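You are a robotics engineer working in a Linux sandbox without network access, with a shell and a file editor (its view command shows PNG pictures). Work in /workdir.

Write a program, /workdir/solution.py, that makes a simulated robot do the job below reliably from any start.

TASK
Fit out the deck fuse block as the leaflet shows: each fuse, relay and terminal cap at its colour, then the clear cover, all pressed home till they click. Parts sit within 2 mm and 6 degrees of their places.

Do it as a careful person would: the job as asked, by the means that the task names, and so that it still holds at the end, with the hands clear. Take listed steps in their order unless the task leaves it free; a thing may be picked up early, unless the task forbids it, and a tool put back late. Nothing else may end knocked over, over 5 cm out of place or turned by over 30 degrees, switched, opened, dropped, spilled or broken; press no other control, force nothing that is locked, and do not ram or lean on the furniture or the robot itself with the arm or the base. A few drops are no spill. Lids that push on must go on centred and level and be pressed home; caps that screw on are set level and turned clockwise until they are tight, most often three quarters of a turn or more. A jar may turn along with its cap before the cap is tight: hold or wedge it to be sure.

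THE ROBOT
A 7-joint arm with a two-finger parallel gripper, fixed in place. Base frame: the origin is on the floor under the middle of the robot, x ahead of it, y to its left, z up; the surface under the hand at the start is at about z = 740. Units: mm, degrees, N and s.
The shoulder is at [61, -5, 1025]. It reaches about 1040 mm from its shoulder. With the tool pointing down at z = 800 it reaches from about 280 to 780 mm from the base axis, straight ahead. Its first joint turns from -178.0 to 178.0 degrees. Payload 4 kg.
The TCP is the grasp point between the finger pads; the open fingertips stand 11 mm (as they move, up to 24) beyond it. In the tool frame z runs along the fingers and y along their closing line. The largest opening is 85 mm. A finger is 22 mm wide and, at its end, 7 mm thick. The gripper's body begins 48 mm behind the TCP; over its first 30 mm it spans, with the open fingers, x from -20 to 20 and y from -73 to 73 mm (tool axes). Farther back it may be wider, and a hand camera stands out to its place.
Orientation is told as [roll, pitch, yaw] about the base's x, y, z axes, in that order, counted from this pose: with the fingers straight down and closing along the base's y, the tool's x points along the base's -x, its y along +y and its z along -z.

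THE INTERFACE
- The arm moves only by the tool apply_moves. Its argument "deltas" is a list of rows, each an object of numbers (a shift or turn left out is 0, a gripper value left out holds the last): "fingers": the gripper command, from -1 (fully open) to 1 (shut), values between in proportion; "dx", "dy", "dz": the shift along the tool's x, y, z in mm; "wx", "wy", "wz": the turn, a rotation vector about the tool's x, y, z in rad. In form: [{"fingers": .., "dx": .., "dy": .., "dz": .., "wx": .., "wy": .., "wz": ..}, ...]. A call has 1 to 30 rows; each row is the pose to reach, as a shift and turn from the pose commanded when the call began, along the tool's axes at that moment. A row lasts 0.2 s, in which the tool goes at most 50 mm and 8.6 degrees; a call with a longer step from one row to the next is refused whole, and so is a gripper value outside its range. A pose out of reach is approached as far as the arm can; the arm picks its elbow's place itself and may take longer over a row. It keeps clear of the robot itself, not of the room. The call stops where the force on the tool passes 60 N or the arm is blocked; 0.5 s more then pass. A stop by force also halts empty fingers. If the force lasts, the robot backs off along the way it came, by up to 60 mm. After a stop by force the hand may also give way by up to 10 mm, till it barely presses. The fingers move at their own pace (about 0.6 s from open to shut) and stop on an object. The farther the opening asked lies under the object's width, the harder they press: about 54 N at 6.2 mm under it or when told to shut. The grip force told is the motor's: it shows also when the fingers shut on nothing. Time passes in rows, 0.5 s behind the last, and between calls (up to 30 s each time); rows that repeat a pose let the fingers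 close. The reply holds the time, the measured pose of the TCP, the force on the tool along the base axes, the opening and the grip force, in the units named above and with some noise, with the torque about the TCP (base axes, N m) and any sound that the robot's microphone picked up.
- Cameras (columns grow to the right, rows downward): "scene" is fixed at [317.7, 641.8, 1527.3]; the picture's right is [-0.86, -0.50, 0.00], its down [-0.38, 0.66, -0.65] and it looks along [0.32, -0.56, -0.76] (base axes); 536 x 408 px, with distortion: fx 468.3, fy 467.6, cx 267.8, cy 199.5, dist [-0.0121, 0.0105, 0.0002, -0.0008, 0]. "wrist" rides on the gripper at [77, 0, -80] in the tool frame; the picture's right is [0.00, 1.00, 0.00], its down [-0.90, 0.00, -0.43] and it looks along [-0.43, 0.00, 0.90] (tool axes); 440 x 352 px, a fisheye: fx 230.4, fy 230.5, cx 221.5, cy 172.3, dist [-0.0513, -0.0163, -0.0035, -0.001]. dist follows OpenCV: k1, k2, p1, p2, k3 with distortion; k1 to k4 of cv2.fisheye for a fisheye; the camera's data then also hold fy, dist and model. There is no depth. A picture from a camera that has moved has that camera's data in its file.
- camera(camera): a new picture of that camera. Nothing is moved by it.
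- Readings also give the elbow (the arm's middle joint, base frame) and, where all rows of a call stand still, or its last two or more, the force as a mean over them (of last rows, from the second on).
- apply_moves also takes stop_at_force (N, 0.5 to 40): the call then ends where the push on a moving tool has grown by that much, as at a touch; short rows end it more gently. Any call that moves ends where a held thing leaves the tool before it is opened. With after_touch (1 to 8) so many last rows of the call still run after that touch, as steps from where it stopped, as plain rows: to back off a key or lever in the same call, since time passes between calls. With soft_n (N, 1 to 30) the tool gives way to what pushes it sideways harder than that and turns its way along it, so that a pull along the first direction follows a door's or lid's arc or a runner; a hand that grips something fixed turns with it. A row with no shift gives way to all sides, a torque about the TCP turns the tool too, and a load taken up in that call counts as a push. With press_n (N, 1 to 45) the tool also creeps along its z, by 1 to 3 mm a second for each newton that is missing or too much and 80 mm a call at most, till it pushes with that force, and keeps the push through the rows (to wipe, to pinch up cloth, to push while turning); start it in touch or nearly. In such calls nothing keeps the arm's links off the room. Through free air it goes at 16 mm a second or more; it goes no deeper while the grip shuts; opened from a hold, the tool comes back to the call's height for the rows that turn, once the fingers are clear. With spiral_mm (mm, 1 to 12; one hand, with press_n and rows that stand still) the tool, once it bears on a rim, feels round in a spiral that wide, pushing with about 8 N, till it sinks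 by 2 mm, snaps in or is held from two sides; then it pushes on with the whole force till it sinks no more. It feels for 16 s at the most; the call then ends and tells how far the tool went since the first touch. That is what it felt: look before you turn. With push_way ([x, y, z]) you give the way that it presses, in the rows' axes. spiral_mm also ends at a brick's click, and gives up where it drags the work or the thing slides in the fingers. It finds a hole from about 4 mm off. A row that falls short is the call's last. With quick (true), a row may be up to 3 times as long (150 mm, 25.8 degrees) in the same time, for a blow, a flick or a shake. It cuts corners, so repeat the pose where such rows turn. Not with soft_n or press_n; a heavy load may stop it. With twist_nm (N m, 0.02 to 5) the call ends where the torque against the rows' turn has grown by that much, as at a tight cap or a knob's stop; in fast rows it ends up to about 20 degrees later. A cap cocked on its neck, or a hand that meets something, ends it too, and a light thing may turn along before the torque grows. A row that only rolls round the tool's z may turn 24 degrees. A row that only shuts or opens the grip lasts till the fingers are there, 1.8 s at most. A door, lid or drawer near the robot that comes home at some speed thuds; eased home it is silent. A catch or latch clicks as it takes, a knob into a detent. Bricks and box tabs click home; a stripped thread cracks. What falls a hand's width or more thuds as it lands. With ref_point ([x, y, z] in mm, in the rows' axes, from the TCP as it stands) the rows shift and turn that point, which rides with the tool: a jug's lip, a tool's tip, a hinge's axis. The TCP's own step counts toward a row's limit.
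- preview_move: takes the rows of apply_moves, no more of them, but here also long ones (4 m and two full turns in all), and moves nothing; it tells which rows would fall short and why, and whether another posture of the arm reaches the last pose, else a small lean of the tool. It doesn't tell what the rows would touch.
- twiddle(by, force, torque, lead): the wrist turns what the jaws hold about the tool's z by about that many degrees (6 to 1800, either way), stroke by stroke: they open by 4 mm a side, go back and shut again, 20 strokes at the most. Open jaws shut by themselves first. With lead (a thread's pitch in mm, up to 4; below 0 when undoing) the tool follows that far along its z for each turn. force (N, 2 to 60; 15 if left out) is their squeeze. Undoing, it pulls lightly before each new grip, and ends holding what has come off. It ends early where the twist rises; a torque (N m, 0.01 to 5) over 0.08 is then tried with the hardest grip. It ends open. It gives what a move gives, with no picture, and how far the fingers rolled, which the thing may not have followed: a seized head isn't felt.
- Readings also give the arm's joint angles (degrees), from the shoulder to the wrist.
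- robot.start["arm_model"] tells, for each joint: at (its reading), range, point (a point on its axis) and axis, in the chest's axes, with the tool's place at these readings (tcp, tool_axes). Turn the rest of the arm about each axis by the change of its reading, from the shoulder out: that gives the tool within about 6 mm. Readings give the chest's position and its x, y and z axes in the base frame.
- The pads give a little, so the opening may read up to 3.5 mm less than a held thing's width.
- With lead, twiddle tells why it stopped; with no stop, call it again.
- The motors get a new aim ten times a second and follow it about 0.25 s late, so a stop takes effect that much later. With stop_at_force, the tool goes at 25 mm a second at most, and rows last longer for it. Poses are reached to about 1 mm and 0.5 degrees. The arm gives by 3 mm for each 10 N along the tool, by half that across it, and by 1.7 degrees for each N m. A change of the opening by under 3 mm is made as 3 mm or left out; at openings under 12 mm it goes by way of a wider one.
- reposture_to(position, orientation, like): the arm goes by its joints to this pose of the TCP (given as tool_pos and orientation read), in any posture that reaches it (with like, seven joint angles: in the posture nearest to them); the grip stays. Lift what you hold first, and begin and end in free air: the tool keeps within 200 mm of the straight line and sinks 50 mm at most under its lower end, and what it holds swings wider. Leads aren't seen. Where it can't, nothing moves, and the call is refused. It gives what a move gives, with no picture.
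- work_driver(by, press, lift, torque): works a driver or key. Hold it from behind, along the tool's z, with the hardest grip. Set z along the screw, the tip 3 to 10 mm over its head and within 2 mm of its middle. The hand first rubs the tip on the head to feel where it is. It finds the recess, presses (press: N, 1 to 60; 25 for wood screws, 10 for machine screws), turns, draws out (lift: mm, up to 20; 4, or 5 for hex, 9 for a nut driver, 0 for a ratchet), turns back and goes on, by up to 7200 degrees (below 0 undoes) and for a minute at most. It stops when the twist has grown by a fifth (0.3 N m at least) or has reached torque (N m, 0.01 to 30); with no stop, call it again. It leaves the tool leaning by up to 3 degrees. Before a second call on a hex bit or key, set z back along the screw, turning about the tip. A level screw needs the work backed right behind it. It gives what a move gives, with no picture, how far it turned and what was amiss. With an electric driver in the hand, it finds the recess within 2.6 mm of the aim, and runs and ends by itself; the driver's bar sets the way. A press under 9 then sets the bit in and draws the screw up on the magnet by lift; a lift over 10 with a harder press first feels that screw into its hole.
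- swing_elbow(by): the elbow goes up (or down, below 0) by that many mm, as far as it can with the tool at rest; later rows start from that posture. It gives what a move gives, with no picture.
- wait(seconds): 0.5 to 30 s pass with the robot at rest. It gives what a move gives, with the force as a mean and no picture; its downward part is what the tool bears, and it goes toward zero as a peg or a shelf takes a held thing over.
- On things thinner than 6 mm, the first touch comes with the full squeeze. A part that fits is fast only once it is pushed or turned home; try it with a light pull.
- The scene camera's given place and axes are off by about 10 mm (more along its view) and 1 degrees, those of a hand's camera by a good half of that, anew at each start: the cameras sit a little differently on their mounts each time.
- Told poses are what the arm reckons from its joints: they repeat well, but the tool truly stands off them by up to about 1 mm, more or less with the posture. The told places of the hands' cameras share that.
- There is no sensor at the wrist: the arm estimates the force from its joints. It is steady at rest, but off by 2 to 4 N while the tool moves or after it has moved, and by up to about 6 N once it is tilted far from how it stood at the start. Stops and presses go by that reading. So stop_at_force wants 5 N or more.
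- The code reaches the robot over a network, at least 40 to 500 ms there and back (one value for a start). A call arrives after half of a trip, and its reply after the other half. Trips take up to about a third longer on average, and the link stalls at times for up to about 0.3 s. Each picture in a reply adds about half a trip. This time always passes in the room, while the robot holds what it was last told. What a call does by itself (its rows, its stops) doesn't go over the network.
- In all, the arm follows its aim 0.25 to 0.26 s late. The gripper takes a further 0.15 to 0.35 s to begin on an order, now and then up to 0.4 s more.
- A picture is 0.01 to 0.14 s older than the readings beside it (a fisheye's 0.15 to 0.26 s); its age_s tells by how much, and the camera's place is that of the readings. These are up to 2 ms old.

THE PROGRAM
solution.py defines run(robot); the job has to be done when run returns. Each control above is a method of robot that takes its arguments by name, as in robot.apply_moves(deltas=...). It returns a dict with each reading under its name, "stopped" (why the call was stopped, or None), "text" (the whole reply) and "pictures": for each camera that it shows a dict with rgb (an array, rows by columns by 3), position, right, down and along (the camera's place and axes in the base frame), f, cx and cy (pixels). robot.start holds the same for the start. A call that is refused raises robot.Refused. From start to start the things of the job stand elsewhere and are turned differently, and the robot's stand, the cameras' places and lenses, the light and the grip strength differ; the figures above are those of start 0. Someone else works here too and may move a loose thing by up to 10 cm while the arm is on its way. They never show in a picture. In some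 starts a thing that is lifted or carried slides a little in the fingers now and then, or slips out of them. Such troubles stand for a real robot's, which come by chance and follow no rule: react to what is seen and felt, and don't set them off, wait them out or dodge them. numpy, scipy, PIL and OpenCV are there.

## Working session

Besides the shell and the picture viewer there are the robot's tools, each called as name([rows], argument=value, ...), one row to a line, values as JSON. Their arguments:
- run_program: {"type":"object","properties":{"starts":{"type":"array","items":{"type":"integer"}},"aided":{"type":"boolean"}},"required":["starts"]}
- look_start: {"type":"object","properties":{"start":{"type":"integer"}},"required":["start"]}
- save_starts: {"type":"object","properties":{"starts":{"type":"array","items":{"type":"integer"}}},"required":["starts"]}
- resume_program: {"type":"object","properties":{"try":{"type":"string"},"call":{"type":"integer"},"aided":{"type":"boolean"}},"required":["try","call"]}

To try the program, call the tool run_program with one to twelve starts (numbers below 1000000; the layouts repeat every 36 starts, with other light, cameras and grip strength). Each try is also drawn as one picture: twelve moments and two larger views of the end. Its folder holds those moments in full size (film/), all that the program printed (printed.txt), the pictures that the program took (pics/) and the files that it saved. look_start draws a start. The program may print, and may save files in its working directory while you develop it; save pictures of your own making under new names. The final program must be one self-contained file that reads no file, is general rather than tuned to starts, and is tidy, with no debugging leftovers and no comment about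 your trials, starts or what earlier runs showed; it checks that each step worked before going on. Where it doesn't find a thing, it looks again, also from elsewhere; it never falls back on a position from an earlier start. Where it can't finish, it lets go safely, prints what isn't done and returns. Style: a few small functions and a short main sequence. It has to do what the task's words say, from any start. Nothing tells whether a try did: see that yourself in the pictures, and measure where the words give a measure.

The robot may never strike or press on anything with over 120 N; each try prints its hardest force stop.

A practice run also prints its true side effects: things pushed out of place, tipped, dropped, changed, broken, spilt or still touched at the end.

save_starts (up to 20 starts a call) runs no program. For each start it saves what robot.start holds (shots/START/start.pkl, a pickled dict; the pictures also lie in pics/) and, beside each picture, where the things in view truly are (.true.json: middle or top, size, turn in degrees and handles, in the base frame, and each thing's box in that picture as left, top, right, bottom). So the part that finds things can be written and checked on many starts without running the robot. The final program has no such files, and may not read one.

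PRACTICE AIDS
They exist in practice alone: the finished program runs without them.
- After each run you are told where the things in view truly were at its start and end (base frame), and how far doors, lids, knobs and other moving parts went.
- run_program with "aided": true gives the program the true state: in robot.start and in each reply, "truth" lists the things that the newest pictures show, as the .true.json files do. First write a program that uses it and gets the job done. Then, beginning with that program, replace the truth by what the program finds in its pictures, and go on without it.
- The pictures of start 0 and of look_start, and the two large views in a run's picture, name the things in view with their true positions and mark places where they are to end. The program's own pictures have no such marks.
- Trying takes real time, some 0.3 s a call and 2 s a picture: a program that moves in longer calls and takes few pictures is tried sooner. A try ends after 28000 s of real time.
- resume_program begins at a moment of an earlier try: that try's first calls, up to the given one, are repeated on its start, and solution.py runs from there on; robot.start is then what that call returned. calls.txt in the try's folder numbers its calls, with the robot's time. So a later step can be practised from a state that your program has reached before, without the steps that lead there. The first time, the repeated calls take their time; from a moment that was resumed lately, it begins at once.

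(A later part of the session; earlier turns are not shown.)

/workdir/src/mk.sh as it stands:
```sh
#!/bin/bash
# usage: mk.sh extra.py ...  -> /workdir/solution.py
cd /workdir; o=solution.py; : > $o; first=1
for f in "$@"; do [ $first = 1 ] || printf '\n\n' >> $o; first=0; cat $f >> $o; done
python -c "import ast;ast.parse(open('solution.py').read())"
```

run_program(starts=[149,153,158,179,167,173,177,178])

```text
start 149: the program ran to its end; ended at 946 s after 442 calls; force stops 0; side effects: none; picture: runs/031_start149/film.png
truly, at the start (base frame, mm): blue maxi fuse middle [480.0, 12.0, 753.0], turned -19.0 degrees; blue maxi fuse middle [580.0, 36.0, 767.0], turned -90.0 degrees; yellow maxi fuse middle [510.0, 180.0, 767.0], turned -90.0 degrees; yellow maxi fuse middle [580.0, 180.0, 767.0], turned -90.0 degrees; orange maxi fuse middle [510.0, 108.0, 767.0], turned -90.0 degrees; orange maxi fuse middle [580.0, 108.0, 767.0], turned -90.0 degrees; green maxi fuse middle [510.0, 144.0, 767.0], turned -90.0 degrees; green maxi fuse middle [580.0, 144.0, 767.0], turned -90.0 degrees; red maxi fuse middle [511.0, -45.0, 753.0], turned 99.0 degrees; red maxi fuse middle [580.0, 72.0, 767.0], turned -90.0 degrees; black plug-in relay middle [670.0, 165.0, 769.0], turned -90.0 degrees; grey plug-in relay middle [708.0, 102.0, 763.0], turned 7.0 degrees; black plug-in relay middle [670.0, 41.0, 769.0], turned -90.0 degrees; red terminal cap middle [531.0, -387.0, 761.0], turned -52.0 degrees; black terminal cap middle [532.0, -454.0, 761.0], turned -96.0 degrees; clear fuse cover middle [685.0, -457.0, 780.0], turned -134.0 degrees
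truly, at the end (base frame, mm): blue maxi fuse middle [651.0, -55.0, 791.0], turned -90.0 degrees; blue maxi fuse middle [599.0, -130.0, 791.0], turned -90.0 degrees; yellow maxi fuse middle [599.0, -105.0, 791.0], turned 90.0 degrees; yellow maxi fuse middle [651.0, -80.0, 791.0], turned 90.0 degrees; orange maxi fuse middle [599.0, -155.0, 791.0], turned -90.0 degrees; orange maxi fuse middle [651.0, -105.0, 791.0], turned -90.0 degrees; green maxi fuse middle [599.0, -55.0, 791.0], turned -90.0 degrees; green maxi fuse middle [651.0, -130.0, 791.0], turned -90.0 degrees; red maxi fuse middle [651.0, -155.0, 791.0], turned -90.0 degrees; red maxi fuse middle [599.0, -80.0, 791.0], turned 90.0 degrees; black plug-in relay middle [579.0, -210.0, 794.0], turned -90.0 degrees; grey plug-in relay middle [625.0, -210.0, 794.0], turned 90.0 degrees; black plug-in relay middle [671.0, -210.0, 794.0], turned -90.0 degrees; red terminal cap middle [657.0, -261.0, 792.0], turned -139.0 degrees; black terminal cap middle [593.0, -261.0, 792.0], turned 159.0 degrees; clear fuse cover middle [625.0, -105.0, 804.0], turned -90.0 degrees
All parts have clicked home.

start 153: the program ran to its end; ended at 964 s after 513 calls; force stops 0; side effects: none; picture: runs/031_start153/film.png
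truly, at the start (base frame, mm): blue maxi fuse middle [467.0, 82.0, 753.0], turned -108.0 degrees; blue maxi fuse middle [580.0, 86.0, 767.0], turned -90.0 degrees; yellow maxi fuse middle [537.0, 261.0, 753.0], turned -144.0 degrees; yellow maxi fuse middle [580.0, 230.0, 767.0], turned -90.0 degrees; orange maxi fuse middle [510.0, 158.0, 767.0], turned -90.0 degrees; orange maxi fuse middle [580.0, 158.0, 767.0], turned -90.0 degrees; green maxi fuse middle [545.0, 185.0, 761.0], turned 124.0 degrees; green maxi fuse middle [588.0, 272.0, 753.0], turned 19.0 degrees; red maxi fuse middle [510.0, 122.0, 767.0], turned -90.0 degrees; red maxi fuse middle [580.0, 122.0, 767.0], turned -90.0 degrees; black plug-in relay middle [640.0, 299.0, 763.0], turned 4.0 degrees; grey plug-in relay middle [670.0, 153.0, 769.0], turned -90.0 degrees; black plug-in relay middle [648.0, 82.0, 770.0], turned 136.0 degrees; red terminal cap middle [541.0, -287.0, 761.0], turned -57.0 degrees; black terminal cap middle [553.0, -391.0, 761.0], turned -85.0 degrees; clear fuse cover middle [685.0, -395.0, 780.0], turned -72.0 degrees
truly, at the end (base frame, mm): blue maxi fuse middle [650.0, -5.0, 791.0], turned -90.0 degrees; blue maxi fuse middle [598.0, -80.0, 791.0], turned -90.0 degrees; yellow maxi fuse middle [651.0, -30.0, 791.0], turned -90.0 degrees; yellow maxi fuse middle [598.0, -55.0, 791.0], turned -90.0 degrees; orange maxi fuse middle [650.0, -55.0, 791.0], turned 90.0 degrees; orange maxi fuse middle [598.0, -105.0, 791.0], turned -90.0 degrees; green maxi fuse middle [598.0, -5.0, 791.0], turned 90.0 degrees; green maxi fuse middle [650.0, -80.0, 791.0], turned 90.0 degrees; red maxi fuse middle [598.0, -30.0, 791.0], turned -90.0 degrees; red maxi fuse middle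 [650.0, -105.0, 791.0], turned -90.0 degrees; black plug-in relay middle [578.0, -160.0, 794.0], turned -90.0 degrees; grey plug-in relay middle [624.0, -160.0, 794.0], turned 90.0 degrees; black plug-in relay middle [670.0, -160.0, 794.0], turned 90.0 degrees; red terminal cap middle [656.0, -211.0, 792.0], turned -166.0 degrees; black terminal cap middle [592.0, -211.0, 792.0], turned -93.0 degrees; clear fuse cover middle [624.0, -55.0, 804.0], turned -90.0 degrees
All parts have clicked home.

start 158: the program ran to its end; ended at 1745 s after 962 calls; force stops 0; side effects: none; picture: runs/031_start158/film.png
truly, at the start (base frame, mm): blue maxi fuse middle [577.0, 74.0, 753.0], turned -61.0 degrees; blue maxi fuse middle [671.0, 104.0, 767.0], turned 51.0 degrees; yellow maxi fuse middle [606.0, 303.0, 753.0], turned 119.0 degrees; yellow maxi fuse middle [682.0, 278.0, 753.0], turned 2.0 degrees; orange maxi fuse middle [577.0, 176.0, 753.0], turned 140.0 degrees; orange maxi fuse middle [680.0, 160.0, 768.0], turned -90.0 degrees; green maxi fuse middle [588.0, 255.0, 753.0], turned 10.0 degrees; green maxi fuse middle [680.0, 194.0, 767.0], turned -90.0 degrees; red maxi fuse middle [610.0, 122.0, 767.0], turned -90.0 degrees; red maxi fuse middle [685.0, 141.0, 762.0], turned 90.0 degrees; black plug-in relay middle [741.0, 242.0, 763.0], turned -57.0 degrees; grey plug-in relay middle [770.0, 153.0, 769.0], turned -90.0 degrees; black plug-in relay middle [802.0, 71.0, 763.0], turned 30.0 degrees; red terminal cap middle [609.0, -282.0, 761.0], turned 99.0 degrees; black terminal cap middle [593.0, -434.0, 761.0], turned 103.0 degrees; clear fuse cover middle [789.0, -340.0, 780.0], turned -105.0 degrees
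truly, at the end (base frame, mm): blue maxi fuse middle [751.0, -5.0, 791.0], turned -90.0 degrees; blue maxi fuse middle [699.0, -80.0, 791.0], turned 90.0 degrees; yellow maxi fuse middle [751.0, -30.0, 792.0], turned 90.0 degrees; yellow maxi fuse middle [698.0, -55.0, 791.0], turned -90.0 degrees; orange maxi fuse middle [751.0, -55.0, 791.0], turned -90.0 degrees; orange maxi fuse middle [699.0, -105.0, 791.0], turned 90.0 degrees; green maxi fuse middle [751.0, -80.0, 791.0], turned 90.0 degrees; green maxi fuse middle [699.0, -5.0, 791.0], turned -90.0 degrees; red maxi fuse middle [699.0, -30.0, 791.0], turned -90.0 degrees; red maxi fuse middle [751.0, -105.0, 791.0], turned -90.0 degrees; black plug-in relay middle [679.0, -160.0, 794.0], turned -90.0 degrees; grey plug-in relay middle [725.0, -160.0, 794.0], turned -90.0 degrees; black plug-in relay middle [771.0, -160.0, 794.0], turned -90.0 degrees; red terminal cap middle [757.0, -211.0, 792.0], turned 103.0 degrees; black terminal cap middle [693.0, -211.0, 792.0], turned 70.0 degrees; clear fuse cover middle [725.0, -55.0, 804.0], turned -90.0 degrees
All parts have clicked home.

start 179: the program ran to its end; ended at 1034 s after 470 calls; force stops 0; side effects: none; picture: runs/031_start179/film.png
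truly, at the start (base frame, mm): blue maxi fuse middle [470.0, 80.0, 753.0], turned -71.0 degrees; blue maxi fuse middle [580.0, 86.0, 767.0], turned -90.0 degrees; yellow maxi fuse middle [513.0, 214.0, 767.0], turned -131.0 degrees; yellow maxi fuse middle [580.0, 232.0, 768.0], turned -90.0 degrees; orange maxi fuse middle [510.0, 158.0, 767.0], turned -90.0 degrees; orange maxi fuse middle [621.0, 202.0, 753.0], turned 14.0 degrees; green maxi fuse middle [550.0, 286.0, 753.0], turned 56.0 degrees; green maxi fuse middle [568.0, 213.0, 762.0], turned -91.0 degrees; red maxi fuse middle [510.0, 122.0, 767.0], turned -90.0 degrees; red maxi fuse middle [580.0, 122.0, 767.0], turned -90.0 degrees; black plug-in relay middle [709.0, 218.0, 763.0], turned 1.0 degrees; grey plug-in relay middle [670.0, 153.0, 769.0], turned -90.0 degrees; black plug-in relay middle [630.0, 102.0, 763.0], turned 65.0 degrees; red terminal cap middle [519.0, -281.0, 761.0], turned 115.0 degrees; black terminal cap middle [543.0, -396.0, 761.0], turned 127.0 degrees; clear fuse cover middle [635.0, -365.0, 780.0], turned -90.0 degrees
truly, at the end (base frame, mm): blue maxi fuse middle [651.0, -5.0, 791.0], turned 90.0 degrees; blue maxi fuse middle [599.0, -80.0, 791.0], turned -90.0 degrees; yellow maxi fuse middle [599.0, -55.0, 791.0], turned 90.0 degrees; yellow maxi fuse middle [651.0, -30.0, 791.0], turned 90.0 degrees; orange maxi fuse middle [599.0, -105.0, 791.0], turned 90.0 degrees; orange maxi fuse middle [651.0, -55.0, 791.0], turned 90.0 degrees; green maxi fuse middle [651.0, -80.0, 791.0], turned 90.0 degrees; green maxi fuse middle [599.0, -5.0, 791.0], turned 90.0 degrees; red maxi fuse middle [651.0, -105.0, 791.0], turned -90.0 degrees; red maxi fuse middle [599.0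, -30.0, 791.0], turned 90.0 degrees; black plug-in relay middle [579.0, -160.0, 794.0], turned -90.0 degrees; grey plug-in relay middle [625.0, -160.0, 794.0], turned -90.0 degrees; black plug-in relay middle [671.0, -160.0, 794.0], turned -90.0 degrees; red terminal cap middle [657.0, -211.0, 792.0], turned 124.0 degrees; black terminal cap middle [593.0, -211.0, 792.0], turned 42.0 degrees; clear fuse cover middle [625.0, -55.0, 804.0], turned -90.0 degrees
All parts have clicked home.

start 167: the program ran to its end; ended at 1362 s after 627 calls; force stops 0; side effects: none; picture: runs/031_start167/film.png
truly, at the start (base frame, mm): blue maxi fuse middle [606.0, 100.0, 753.0], turned 96.0 degrees; blue maxi fuse middle [690.0, 155.0, 762.0], turned 90.0 degrees; yellow maxi fuse middle [622.0, 305.0, 753.0], turned 9.0 degrees; yellow maxi fuse middle [687.0, 350.0, 753.0], turned 30.0 degrees; orange maxi fuse middle [610.0, 208.0, 767.0], turned -90.0 degrees; orange maxi fuse middle [680.0, 208.0, 767.0], turned -90.0 degrees; green maxi fuse middle [646.0, 275.0, 753.0], turned -73.0 degrees; green maxi fuse middle [718.0, 277.0, 753.0], turned 63.0 degrees; red maxi fuse middle [610.0, 172.0, 767.0], turned -90.0 degrees; red maxi fuse middle [680.0, 174.0, 768.0], turned -90.0 degrees; black plug-in relay middle [809.0, 338.0, 763.0], turned -14.0 degrees; grey plug-in relay middle [808.0, 197.0, 763.0], turned 44.0 degrees; black plug-in relay middle [770.0, 141.0, 769.0], turned -90.0 degrees; red terminal cap middle [604.0, -214.0, 761.0], turned 3.0 degrees; black terminal cap middle [658.0, -325.0, 761.0], turned -112.0 degrees; clear fuse cover middle [777.0, -315.0, 780.0], turned -156.0 degrees
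truly, at the end (base frame, mm): blue maxi fuse middle [751.0, 45.0, 791.0], turned -90.0 degrees; blue maxi fuse middle [699.0, -30.0, 791.0], turned -90.0 degrees; yellow maxi fuse middle [751.0, 20.0, 791.0], turned -90.0 degrees; yellow maxi fuse middle [699.0, -5.0, 791.0], turned -90.0 degrees; orange maxi fuse middle [699.0, -55.0, 791.0], turned 90.0 degrees; orange maxi fuse middle [751.0, -5.0, 792.0], turned -90.0 degrees; green maxi fuse middle [699.0, 45.0, 791.0], turned -90.0 degrees; green maxi fuse middle [751.0, -30.0, 791.0], turned 90.0 degrees; red maxi fuse middle [699.0, 20.0, 791.0], turned -90.0 degrees; red maxi fuse middle [751.0, -55.0, 791.0], turned 90.0 degrees; black plug-in relay middle [771.0, -110.0, 794.0], turned -90.0 degrees; grey plug-in relay middle [725.0, -110.0, 794.0], turned -90.0 degrees; black plug-in relay middle [679.0, -110.0, 794.0], turned -90.0 degrees; red terminal cap middle [757.0, -161.0, 792.0], turned -15.0 degrees; black terminal cap middle [693.0, -161.0, 792.0], turned 107.0 degrees; clear fuse cover middle [725.0, -5.0, 804.0], turned -90.0 degrees
All parts have clicked home.

start 173: the program ran to its end; ended at 1187 s after 558 calls; force stops 0; side effects: none; picture: runs/031_start173/film.png
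truly, at the start (base frame, mm): blue maxi fuse middle [560.0, -64.0, 767.0], turned -90.0 degrees; blue maxi fuse middle [596.0, -66.0, 757.0], turned -1.0 degrees; yellow maxi fuse middle [576.0, 130.0, 753.0], turned -178.0 degrees; yellow maxi fuse middle [624.0, 148.0, 753.0], turned 63.0 degrees; orange maxi fuse middle [560.0, 8.0, 767.0], turned -90.0 degrees; orange maxi fuse middle [630.0, 8.0, 767.0], turned -90.0 degrees; green maxi fuse middle [537.0, 142.0, 753.0], turned 1.0 degrees; green maxi fuse middle [655.0, 102.0, 753.0], turned -128.0 degrees; red maxi fuse middle [560.0, -28.0, 767.0], turned -90.0 degrees; red maxi fuse middle [630.0, -28.0, 767.0], turned -90.0 degrees; black plug-in relay middle [753.0, 105.0, 763.0], turned -51.0 degrees; grey plug-in relay middle [759.0, -4.0, 763.0], turned 51.0 degrees; black plug-in relay middle [758.0, -53.0, 763.0], turned -1.0 degrees; red terminal cap middle [554.0, -424.0, 761.0], turned 123.0 degrees; black terminal cap middle [531.0, -526.0, 761.0], turned -140.0 degrees; clear fuse cover middle [697.0, -529.0, 780.0], turned 18.0 degrees
truly, at the end (base frame, mm): blue maxi fuse middle [649.0, -230.0, 791.0], turned -90.0 degrees; blue maxi fuse middle [701.0, -155.0, 791.0], turned -90.0 degrees; yellow maxi fuse middle [701.0, -180.0, 791.0], turned -90.0 degrees; yellow maxi fuse middle [649.0, -205.0, 791.0], turned -90.0 degrees; orange maxi fuse middle [649.0, -255.0, 791.0], turned 90.0 degrees; orange maxi fuse middle [701.0, -205.0, 791.0], turned 90.0 degrees; green maxi fuse middle [701.0, -230.0, 791.0], turned -90.0 degrees; green maxi fuse middle [649.0, -155.0, 791.0], turned -90.0 degrees; red maxi fuse middle [649.0, -180.0, 791.0], turned -90.0 degrees; red maxi fuse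 middle [701.0, -255.0, 791.0], turned -90.0 degrees; black plug-in relay middle [721.0, -310.0, 794.0], turned -90.0 degrees; grey plug-in relay middle [675.0, -310.0, 794.0], turned -90.0 degrees; black plug-in relay middle [629.0, -310.0, 794.0], turned -90.0 degrees; red terminal cap middle [707.0, -361.0, 792.0], turned 20.0 degrees; black terminal cap middle [643.0, -361.0, 792.0], turned 137.0 degrees; clear fuse cover middle [675.0, -205.0, 804.0], turned 90.0 degrees
All parts have clicked home.

start 177: the program ran to its end; ended at 1222 s after 615 calls; force stops 0; side effects: none; picture: runs/031_start177/film.png
truly, at the start (base frame, mm): blue maxi fuse middle [476.0, -25.0, 753.0], turned 75.0 degrees; blue maxi fuse middle [580.0, -14.0, 767.0], turned -90.0 degrees; yellow maxi fuse middle [474.0, 208.0, 753.0], turned 82.0 degrees; yellow maxi fuse middle [620.0, 145.0, 753.0], turned 20.0 degrees; orange maxi fuse middle [510.0, 58.0, 767.0], turned -90.0 degrees; orange maxi fuse middle [547.0, 108.0, 753.0], turned -83.0 degrees; green maxi fuse middle [472.0, 100.0, 753.0], turned -47.0 degrees; green maxi fuse middle [558.0, 162.0, 753.0], turned 1.0 degrees; red maxi fuse middle [523.0, 2.0, 761.0], turned 90.0 degrees; red maxi fuse middle [580.0, 22.0, 767.0], turned -90.0 degrees; black plug-in relay middle [684.0, 173.0, 763.0], turned -69.0 degrees; grey plug-in relay middle [710.0, 59.0, 763.0], turned 106.0 degrees; black plug-in relay middle [670.0, -9.0, 769.0], turned -90.0 degrees; red terminal cap middle [523.0, -384.0, 761.0], turned 156.0 degrees; black terminal cap middle [490.0, -453.0, 761.0], turned 71.0 degrees; clear fuse cover middle [685.0, -455.0, 780.0], turned -105.0 degrees
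truly, at the end (base frame, mm): blue maxi fuse middle [599.0, -180.0, 791.0], turned -90.0 degrees; blue maxi fuse middle [651.0, -105.0, 791.0], turned -90.0 degrees; yellow maxi fuse middle [599.0, -155.0, 791.0], turned -90.0 degrees; yellow maxi fuse middle [651.0, -130.0, 791.0], turned 90.0 degrees; orange maxi fuse middle [599.0, -205.0, 791.0], turned 90.0 degrees; orange maxi fuse middle [651.0, -155.0, 791.0], turned -90.0 degrees; green maxi fuse middle [651.0, -180.0, 791.0], turned -90.0 degrees; green maxi fuse middle [599.0, -105.0, 791.0], turned -90.0 degrees; red maxi fuse middle [599.0, -130.0, 791.0], turned 90.0 degrees; red maxi fuse middle [651.0, -205.0, 791.0], turned 90.0 degrees; black plug-in relay middle [671.0, -260.0, 794.0], turned -90.0 degrees; grey plug-in relay middle [625.0, -260.0, 794.0], turned 90.0 degrees; black plug-in relay middle [579.0, -260.0, 794.0], turned -90.0 degrees; red terminal cap middle [657.0, -311.0, 792.0], turned 152.0 degrees; black terminal cap middle [593.0, -311.0, 792.0], turned 126.0 degrees; clear fuse cover middle [625.0, -155.0, 804.0], turned -90.0 degrees
All parts have clicked home.

start 178: the program ran to its end; ended at 1184 s after 576 calls; force stops 0; side effects: none; picture: runs/031_start178/film.png
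truly, at the start (base frame, mm): blue maxi fuse middle [510.0, 86.0, 767.0], turned -90.0 degrees; blue maxi fuse middle [580.0, 86.0, 767.0], turned -90.0 degrees; yellow maxi fuse middle [487.0, 253.0, 753.0], turned 29.0 degrees; yellow maxi fuse middle [605.0, 306.0, 753.0], turned 107.0 degrees; orange maxi fuse middle [545.0, 204.0, 759.0], turned -15.0 degrees; orange maxi fuse middle [580.0, 160.0, 768.0], turned -90.0 degrees; green maxi fuse middle [473.0, 199.0, 753.0], turned -1.0 degrees; green maxi fuse middle [580.0, 261.0, 753.0], turned 107.0 degrees; red maxi fuse middle [475.0, 113.0, 753.0], turned -72.0 degrees; red maxi fuse middle [604.0, 138.0, 762.0], turned 74.0 degrees; black plug-in relay middle [667.0, 264.0, 763.0], turned 98.0 degrees; grey plug-in relay middle [670.0, 153.0, 769.0], turned -90.0 degrees; black plug-in relay middle [741.0, 76.0, 763.0], turned -65.0 degrees; red terminal cap middle [545.0, -303.0, 761.0], turned 29.0 degrees; black terminal cap middle [555.0, -388.0, 761.0], turned 144.0 degrees; clear fuse cover middle [635.0, -365.0, 780.0], turned -90.0 degrees
truly, at the end (base frame, mm): blue maxi fuse middle [651.0, -5.0, 791.0], turned -90.0 degrees; blue maxi fuse middle [599.0, -80.0, 791.0], turned -90.0 degrees; yellow maxi fuse middle [651.0, -30.0, 791.0], turned 90.0 degrees; yellow maxi fuse middle [599.0, -55.0, 791.0], turned -90.0 degrees; orange maxi fuse middle [651.0, -55.0, 791.0], turned 90.0 degrees; orange maxi fuse middle [599.0, -105.0, 792.0], turned 90.0 degrees; green maxi fuse middle [599.0, -5.0, 791.0], turned -90.0 degrees; green maxi fuse middle [651.0, -80.0, 791.0], turned 90.0 degrees; red maxi fuse middle [599.0, -30.0, 791.0], turned -90.0 degrees; red maxi fuse middle [651.0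, -105.0, 791.0], turned 90.0 degrees; black plug-in relay middle [579.0, -160.0, 794.0], turned -90.0 degrees; grey plug-in relay middle [625.0, -160.0, 794.0], turned -90.0 degrees; black plug-in relay middle [671.0, -160.0, 794.0], turned -90.0 degrees; red terminal cap middle [657.0, -211.0, 792.0], turned -46.0 degrees; black terminal cap middle [593.0, -211.0, 792.0], turned -141.0 degrees; clear fuse cover middle [625.0, -55.0, 804.0], turned -90.0 degrees
All parts have clicked home.
```

```bash
cd /workdir; ls runs | tail -20; cat src/final.sh
```

```text
028_start106
028_start144
028_start164
028_start95
029_start101
029_start105
029_start106
029_start144
029_start39
029_start95
030_start95
031_start149
031_start153
031_start158
031_start167
031_start173
031_start177
031_start178
031_start179
lag9
#!/bin/bash
cd /workdir; src/mk.sh p/[a-z]_*.py; grep -vE '^\s*(say|note|dump)\(' solution.py > src/final.py; cp src/final.py solution.py
python -c "import ast;ast.parse(open('solution.py').read())"; python -m pyflakes solution.py 2>/dev/null; grep -nE 'say\(|note\(|_LOG|dump|open\(' solution.py; wc -l solution.py; md5sum solution.py
```

```bash
cd /workdir; grep -nE "^==|TROUBLE|missing" runs/031_start158/dev.txt | cut -c1-200 | head -80; cd src; python st.py '031_*' | cut -c1-220 | head -60
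```

```text
1:missing [] 80
3:== blue fuse [-54. 209.   0.] st 0 cost 1 w 8.9 4.5 sl 1 0 [-26.  25.  24.] t 80 pic 27
14:== blue fuse [-149.  184.  -19.] st 3 cost 26 w 34.0 4.5 sl 0 0 [-145.  110.  -19.] t 142 pic 29
20:missing [] 178
22:== blue fuse [-145.  110.  -19.] st 1 cost 14 w 29.2 4.5 sl 45 45 [-115.  299.    0.] t 178 pic 35
30:== blue fuse [-115.  299.    0.] st 0 cost 2 w 8.9 4.5 sl 8 8 [ 26. 100.  24.] t 203 pic 37
41:== yellow fuse [-49. 383. -19.] st 2 cost 22 w 29.2 4.5 sl 0 0 [-145.   40.  -19.] t 238 pic 39
49:== yellow fuse [-145.   41.  -19.] st 1 cost 14 w 29.2 4.5 sl 45 45 [-45. 191.   0.] t 266 pic 42
57:== yellow fuse [-45. 191.   0.] st 0 cost 2 w 29.2 4.5 sl 0 0 [-26.  50.  24.] t 303 pic 44
68:== yellow fuse [-113.  407.  -19.] st 3 cost 26 w 34.0 4.5 sl 0 0 [-145.  110.  -19.] t 334 pic 46
74:missing [] 373
76:== yellow fuse [-146.  111.  -19.] st 1 cost 15 w 29.2 4.5 sl 45 45 [-45. 191.   0.] t 373 pic 52
88:== yellow fuse [-45. 191.   0.] st 0 cost 3 w 29.2 4.5 sl 0 0 [26. 75. 24.] t 414 pic 54
90:TROUBLE the yellow fuse isn't where it was
91:missing [] 438
93:== yellow fuse [-47. 216.  -8.] st 0 cost 9 w 29.2 4.5 sl 27 23 [26. 75. 24.] t 438 pic 59
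104:== orange fuse [-45. 266.   1.] st 0 cost 3 w 29.2 4.5 sl 5 0 [-26.   0.  24.] t 473 pic 61
115:== orange fuse [-143.  277.  -19.] st 3 cost 32 w 42.0 4.5 sl 0 0 [-145.  110.  -19.] t 506 pic 63
121:missing [] 548
123:== orange fuse [-144.  111.  -19.] st 1 cost 15 w 29.2 4.5 sl 45 45 [-45. 191.   0.] t 548 pic 69
131:== orange fuse [-45. 191.   0.] st 0 cost 3 w 29.2 4.5 sl 8 8 [26. 50. 24.] t 578 pic 71
143:== green fuse [-45. 299.   0.] st 0 cost 1 w 8.9 4.5 sl 1 0 [-26. 100.  24.] t 615 pic 73
154:== green fuse [-143.  359.  -19.] st 2 cost 24 w 29.2 4.5 sl 1 0 [-145.   40.  -19.] t 648 pic 75
162:== green fuse [-146.   41.  -19.] st 1 cost 15 w 29.2 4.5 sl 45 45 [-45. 335.   0.] t 672 pic 78
170:== green fuse [-45. 335.   0.] st 0 cost 3 w 29.2 4.5 sl 8 8 [26. 25. 24.] t 705 pic 80
181:== red fuse [-115.  227.    1.] st 0 cost 2 w 29.2 4.5 sl 1 0 [-26.  75.  24.] t 739 pic 82
192:== red fuse [-41. 250.  -7.] st 0 cost 6 w 29.2 4.5 sl 14 30 [26.  0. 24.] t 769 pic 84
210:== grey relay [ 45. 258.   2.] st 0 cost 2 w 28 4.5 sl 7 8 [  0. -55.  26.] t 820 pic 86
227:== black relay [ 74. 172. -10.] st 1 cost 18 w 28 4.5 sl 38 52 [ 45. 320.   2.] t 862 pic 88
235:== black relay [ 45. 320.   2.] st 0 cost 2 w 28 4.5 sl 15 15 [ 46. -55.  26.] t 891 pic 90
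252:== black relay [ 17. 353. -10.] st 2 cost 22 w 28 4.5 sl 15 15 [-145.   40.  -10.] t 935 pic 92
260:== black relay [-144.   42.  -10.] st 1 cost 12 w 28 4.5 sl 45 45 [ 45. 320.   2.] t 962 pic 95
268:== black relay [ 45. 320.   2.] st 0 cost 2 w 28 4.5 sl 15 15 [-46. -55.  26.] t 995 pic 97
288:TROUBLE the black relay doesn't click home
289:missing ['black relay'] 1063
290:missing [] 1121
291:TROUBLE there is no room to take the black relay
292:missing ['black relay'] 1147
294:missing ['black relay'] 1205
295:TROUBLE the black relay isn't in sight
296:missing ['black relay'] 1228
298:missing ['black relay'] 1286
299:TROUBLE the black relay isn't in sight
300:missing ['black relay'] 1306
301:missing ['black relay'] 1363
302:TROUBLE the black relay isn't in sight
303:missing ['black relay'] 1384
304:missing ['black relay'] 1441
305:TROUBLE the black relay isn't in sight
306:missing ['black relay'] 1462
307:missing [] 1520
309:== on top black relay
314:== black cap [-132. -329.  -11.] st 0 cost 2 w 22 4.5 sl 0 0 [ -32. -106.   18.] t 1542 pic 243
317:TROUBLE the black cap isn't where it was
318:missing [] 1561
320:== black cap [-171. -380.  -12.] st 0 cost 2 w 22 4.5 sl 0 0 [ -32. -106.   18.] t 1561 pic 248
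333:== red cap [-117. -176.  -12.] st 0 cost 2 w 22 4.5 sl 15 15 [  32. -106.   18.] t 1595 pic 250
361:== clear cover [  63. -235.   28.] st 0 cost 3 w 48 4.5 sl 23 22 [ 0. 50. 52.] t 1643 pic 255
366:TROUBLE stopped in row 8: the held thing left the tool; the commanded pose is now the measured one
367:missing [] 1677
369:== clear cover [  63. -235.   28.] st 0 cost 4 w 48 4.5 sl 22 23 [ 0. 50. 52.] t 1677 pic 260
374:TROUBLE stopped in row 4: the held thing left the tool; the commanded pose is now the measured one
375:missing [] 1710
377:== clear cover [  50. -215.   39.] st 0 cost 3 w 48 4.5 sl 25 22 [ 0. 50. 52.] t 1710 pic 265
031_start153 102 fuse 2 the green fuse isn't where it was
031_start158 90 fuse 0 the yellow fuse isn't where it was
031_start158 288 relay 0 the black relay doesn't click home
031_start158 291 relay 0 there is no room to take the black relay
031_start158 295 relay 0 the black relay isn't in sight
031_start158 299 relay 0 the black relay isn't in sight
031_start158 302 relay 0 the black relay isn't in sight
031_start158 305 relay 0 the black relay isn't in sight
031_start158 317 cap 0 the black cap isn't where it was
031_start158 366 cover 0 stopped in row 8: the held thing left the tool; the commanded pose is now the meas
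031_start158 374 cover 0 stopped in row 4: the held thing left the tool; the commanded pose is now the meas
031_start167 55 fuse 0 stopped in row 25: the held thing left the tool; the commanded pose is now the mea
031_start167 221 relay 3 stopped in row 23: the held thing left the tool; the commanded pose is now the mea
031_start177 201 relay 2 the grey relay isn't where it was
031_start177 214 relay 2 the grey relay isn't where it was
031_start178 128 fuse 2 the green fuse isn't where it was
031_start178 160 fuse 0 the red fuse isn't where it was
('cap', 0) 16 heights [-0.3  1.4  1.6 16.  16.3] top [1.7, 1.7, 15.4, 15.4, 15.6, 16.0, 16.1, 16.3]
('cover', 0) 8 heights [1.3 1.3 1.8 4.  4.2] top [1.3, 1.3, 1.5, 1.7, 1.8, 1.9, 3.9, 4.2]
('fuse', 0) 83 heights [ 4.6  5.3  8.7 10.3 16.4] top [10.4, 10.6, 10.6, 10.9, 11.7, 13.3, 16.2, 16.4]
('fuse', 1) 39 heights [-0.3  0.   0.6  1.5 12.8] top [1.2, 1.3, 1.3, 1.5, 1.6, 1.9, 12.6, 12.8]
('relay', 0) 30 heights [ 7.5  8.4  9.8 12.5 16.7] top [10.9, 11.1, 11.5, 12.4, 12.4, 13.0, 14.3, 16.7]
('relay', 1) 15 heights [0.3 0.4 0.9 1.7 1.9] top [0.9, 0.9, 1.1, 1.2, 1.4, 1.6, 1.8, 1.9]
click fuse 80 [ 1.  11.9 16.5 20.1 33. ]
click relay 23 [ 2.  18.  28.  34.4 37. ]
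click cap 17 [ 1.  16.4 20.  30.8 33. ]
click cover 8 [10.  17.  23.  29.9 32. ]
[]
```

```bash
cd /workdir; sed -n 266,316p runs/031_start158/dev.txt | cut -c1-220; cat p/z_main.py
```

```text
  down     [ 0.5 -0.2  0.7] [-0.2 -0.1 -0. ] lag [ 0.9 -0.7  2.1] F [4. 2. 3.] w 27.9 12

== black relay [ 45. 320.   2.] st 0 cost 2 w 28 4.5 sl 15 15 [-46. -55.  26.] t 995 pic 97
confirm [-0.24  0.76  0.74] 0.01
  at       [ 0.1 -0.3 -0.3] [-0.3  0.1 -0.5] lag [ 0.4 -0.9 -0.5] F [ 0. -0. -1.] w 37.5
  shut     [ 0.2 -0.3  0.1] [-0.3 -0.  -0.5] lag [ 0.5 -0.9 -0.1] F [ 0.  0. -0.] w 27.9
  lifted   [ 0.5 -0.5 -0.5] [-0.  -0.1 -0.2] lag [ 0.5 -0.5 -0.5] F [ 1. -0. -2.] w 27.9 None
  above    [0.2 0.  0.4] [-0.2  0.  -0.3] lag [ 0.4 -0.6 -0.4] F [ 0.  1. -1.] w 27.9 [0. 0.]
  down     [-0.2  0.  16.7] [-0.2  0.1 -0.3] lag [0. 0. 0.] F [-1.  1.  0.] w 27.9 12
  above    [0.2 0.1 0.1] [-0.2  0.   0.2] lag [0.3 0.8 0.3] F [-0.  1.  0.] w 27.9 [3. 0.]
  down     [ 1.1  0.1 14.3] [ 0.3 -0.2  0.3] lag [0. 0. 0.] F [ 2. -1. -1.] w 27.9 12
  press    [ 0.6  0.2 14.3] [ 0.1 -0.8  0.3] lag [ 1.8 -0.5  7.2] F [ 1. -0.  7.] w 27.9 12
  press    [-0.1  0.1 12.8] [-0.  -1.2  0.3] lag [ 3.4 -1.2 12.9] F [ 2.  1. 14.] w 27.9 12
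  press    [-0.3  0.3 12.2] [-0.  -1.5  0.3] lag [ 5.  -1.5 19.4] F [ 1.  1. 22.] w 27.9 12
  press    [-0.6  0.3 10.2] [-0.1 -1.8  0.3] lag [ 5.3 -1.6 19.9] F [ 1.  2. 24.] w 27.9 12
  press    [-0.6  0.3 10.2] [-0.1 -1.8  0.3] lag [ 5.1 -1.6 21.3] F [ 1.  2. 25.] w 27.9 12
  press    [ 0.4  0.1 10.3] [ 0.2 -0.7  0.3] lag [ 1.6 -0.6  8.3] F [ 1.  1. 10.] w 27.9 12
  press    [ 0.1  0.  10.2] [ 0.1 -1.3  0.3] lag [ 3.6 -1.3 15.4] F [ 0.  1. 18.] w 27.9 12
  press    [-0.2  0.   9.9] [-0.  -1.6  0.3] lag [ 5.5 -1.9 22.3] F [ 0.  2. 28.] w 27.9 12
  press    [-0.3  0.   9.7] [-0.  -2.1  0.3] lag [ 7.6 -2.5 29.3] F [-1.  2. 36.] w 27.9 12
  press    [-0.4  0.3  9.3] [-0.2 -2.8  0.2] lag [ 9.8 -2.8 36.1] F [ 0.  2. 43.] w 27.9 12
  press    [-0.3  0.1  8.3] [-0.3 -3.2  0.2] lag [0. 0. 0.] F [-2.  2.  4.] w 27.9 12 stopped in row 4: the arm was blocked; the commanded pose is
TROUBLE the black relay doesn't click home
missing ['black relay'] 1063
missing [] 1121
TROUBLE there is no room to take the black relay
missing ['black relay'] 1147
rough 0.07 0.7 0.99
missing ['black relay'] 1205
TROUBLE the black relay isn't in sight
missing ['black relay'] 1228
rough 0.02 0.67 0.5
missing ['black relay'] 1286
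TROUBLE the black relay isn't in sight
missing ['black relay'] 1306
missing ['black relay'] 1363
TROUBLE the black relay isn't in sight
missing ['black relay'] 1384
missing ['black relay'] 1441
TROUBLE the black relay isn't in sight
missing ['black relay'] 1462
missing [] 1520

== on top black relay
  top      [-0.1 -0.4  2.2] [-0.  -0.2 -0.3] lag [ 0.6 -0.3  1.6] F [-1. -0.  3.] w 0.0 12
  press    [ 0.7 -0.4  1.5] [-0.2 -0.8 -0.3] lag [ 3.7 -0.9  8.1] F [ 2. -1. 10.] w 0.0 12
  press    [ 0.3 -0.2  0.6] [-0.3 -1.1 -0.3] lag [ 5.4 -1.2 14.4] F [-0. -1. 19.] w 0.0 13

== black cap [-132. -329.  -11.] st 0 cost 2 w 22 4.5 sl 0 0 [ -32. -106.   18.] t 1542 pic 243
rough 0.02 0.65 0.5
confirm [0. 0. 0.] 0.83
def fit_in_order(bench, parts):
    for _, wanted in itertools.groupby(parts, lambda part: part.name):
        fit_out(bench, list(wanted))


def run(robot):
    bench = Bench(robot)
    try:
        bench.parts = list_parts(bench.find_kit())
        bench.survey()
        fit_in_order(bench, bench.parts[:-1])
        bench.check_seats()
        fit_in_order(bench, bench.parts)
        print('All parts have clicked home.')
    except Trouble as trouble:
        print(f'Stopped: {trouble}. Not seated:', ', '.join(part.name for part in bench.parts if not part.seated) or 'all')
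    bench.arm.line(shift(0, 0, 80) @ bench.arm.aim)
    dump(bench)
```

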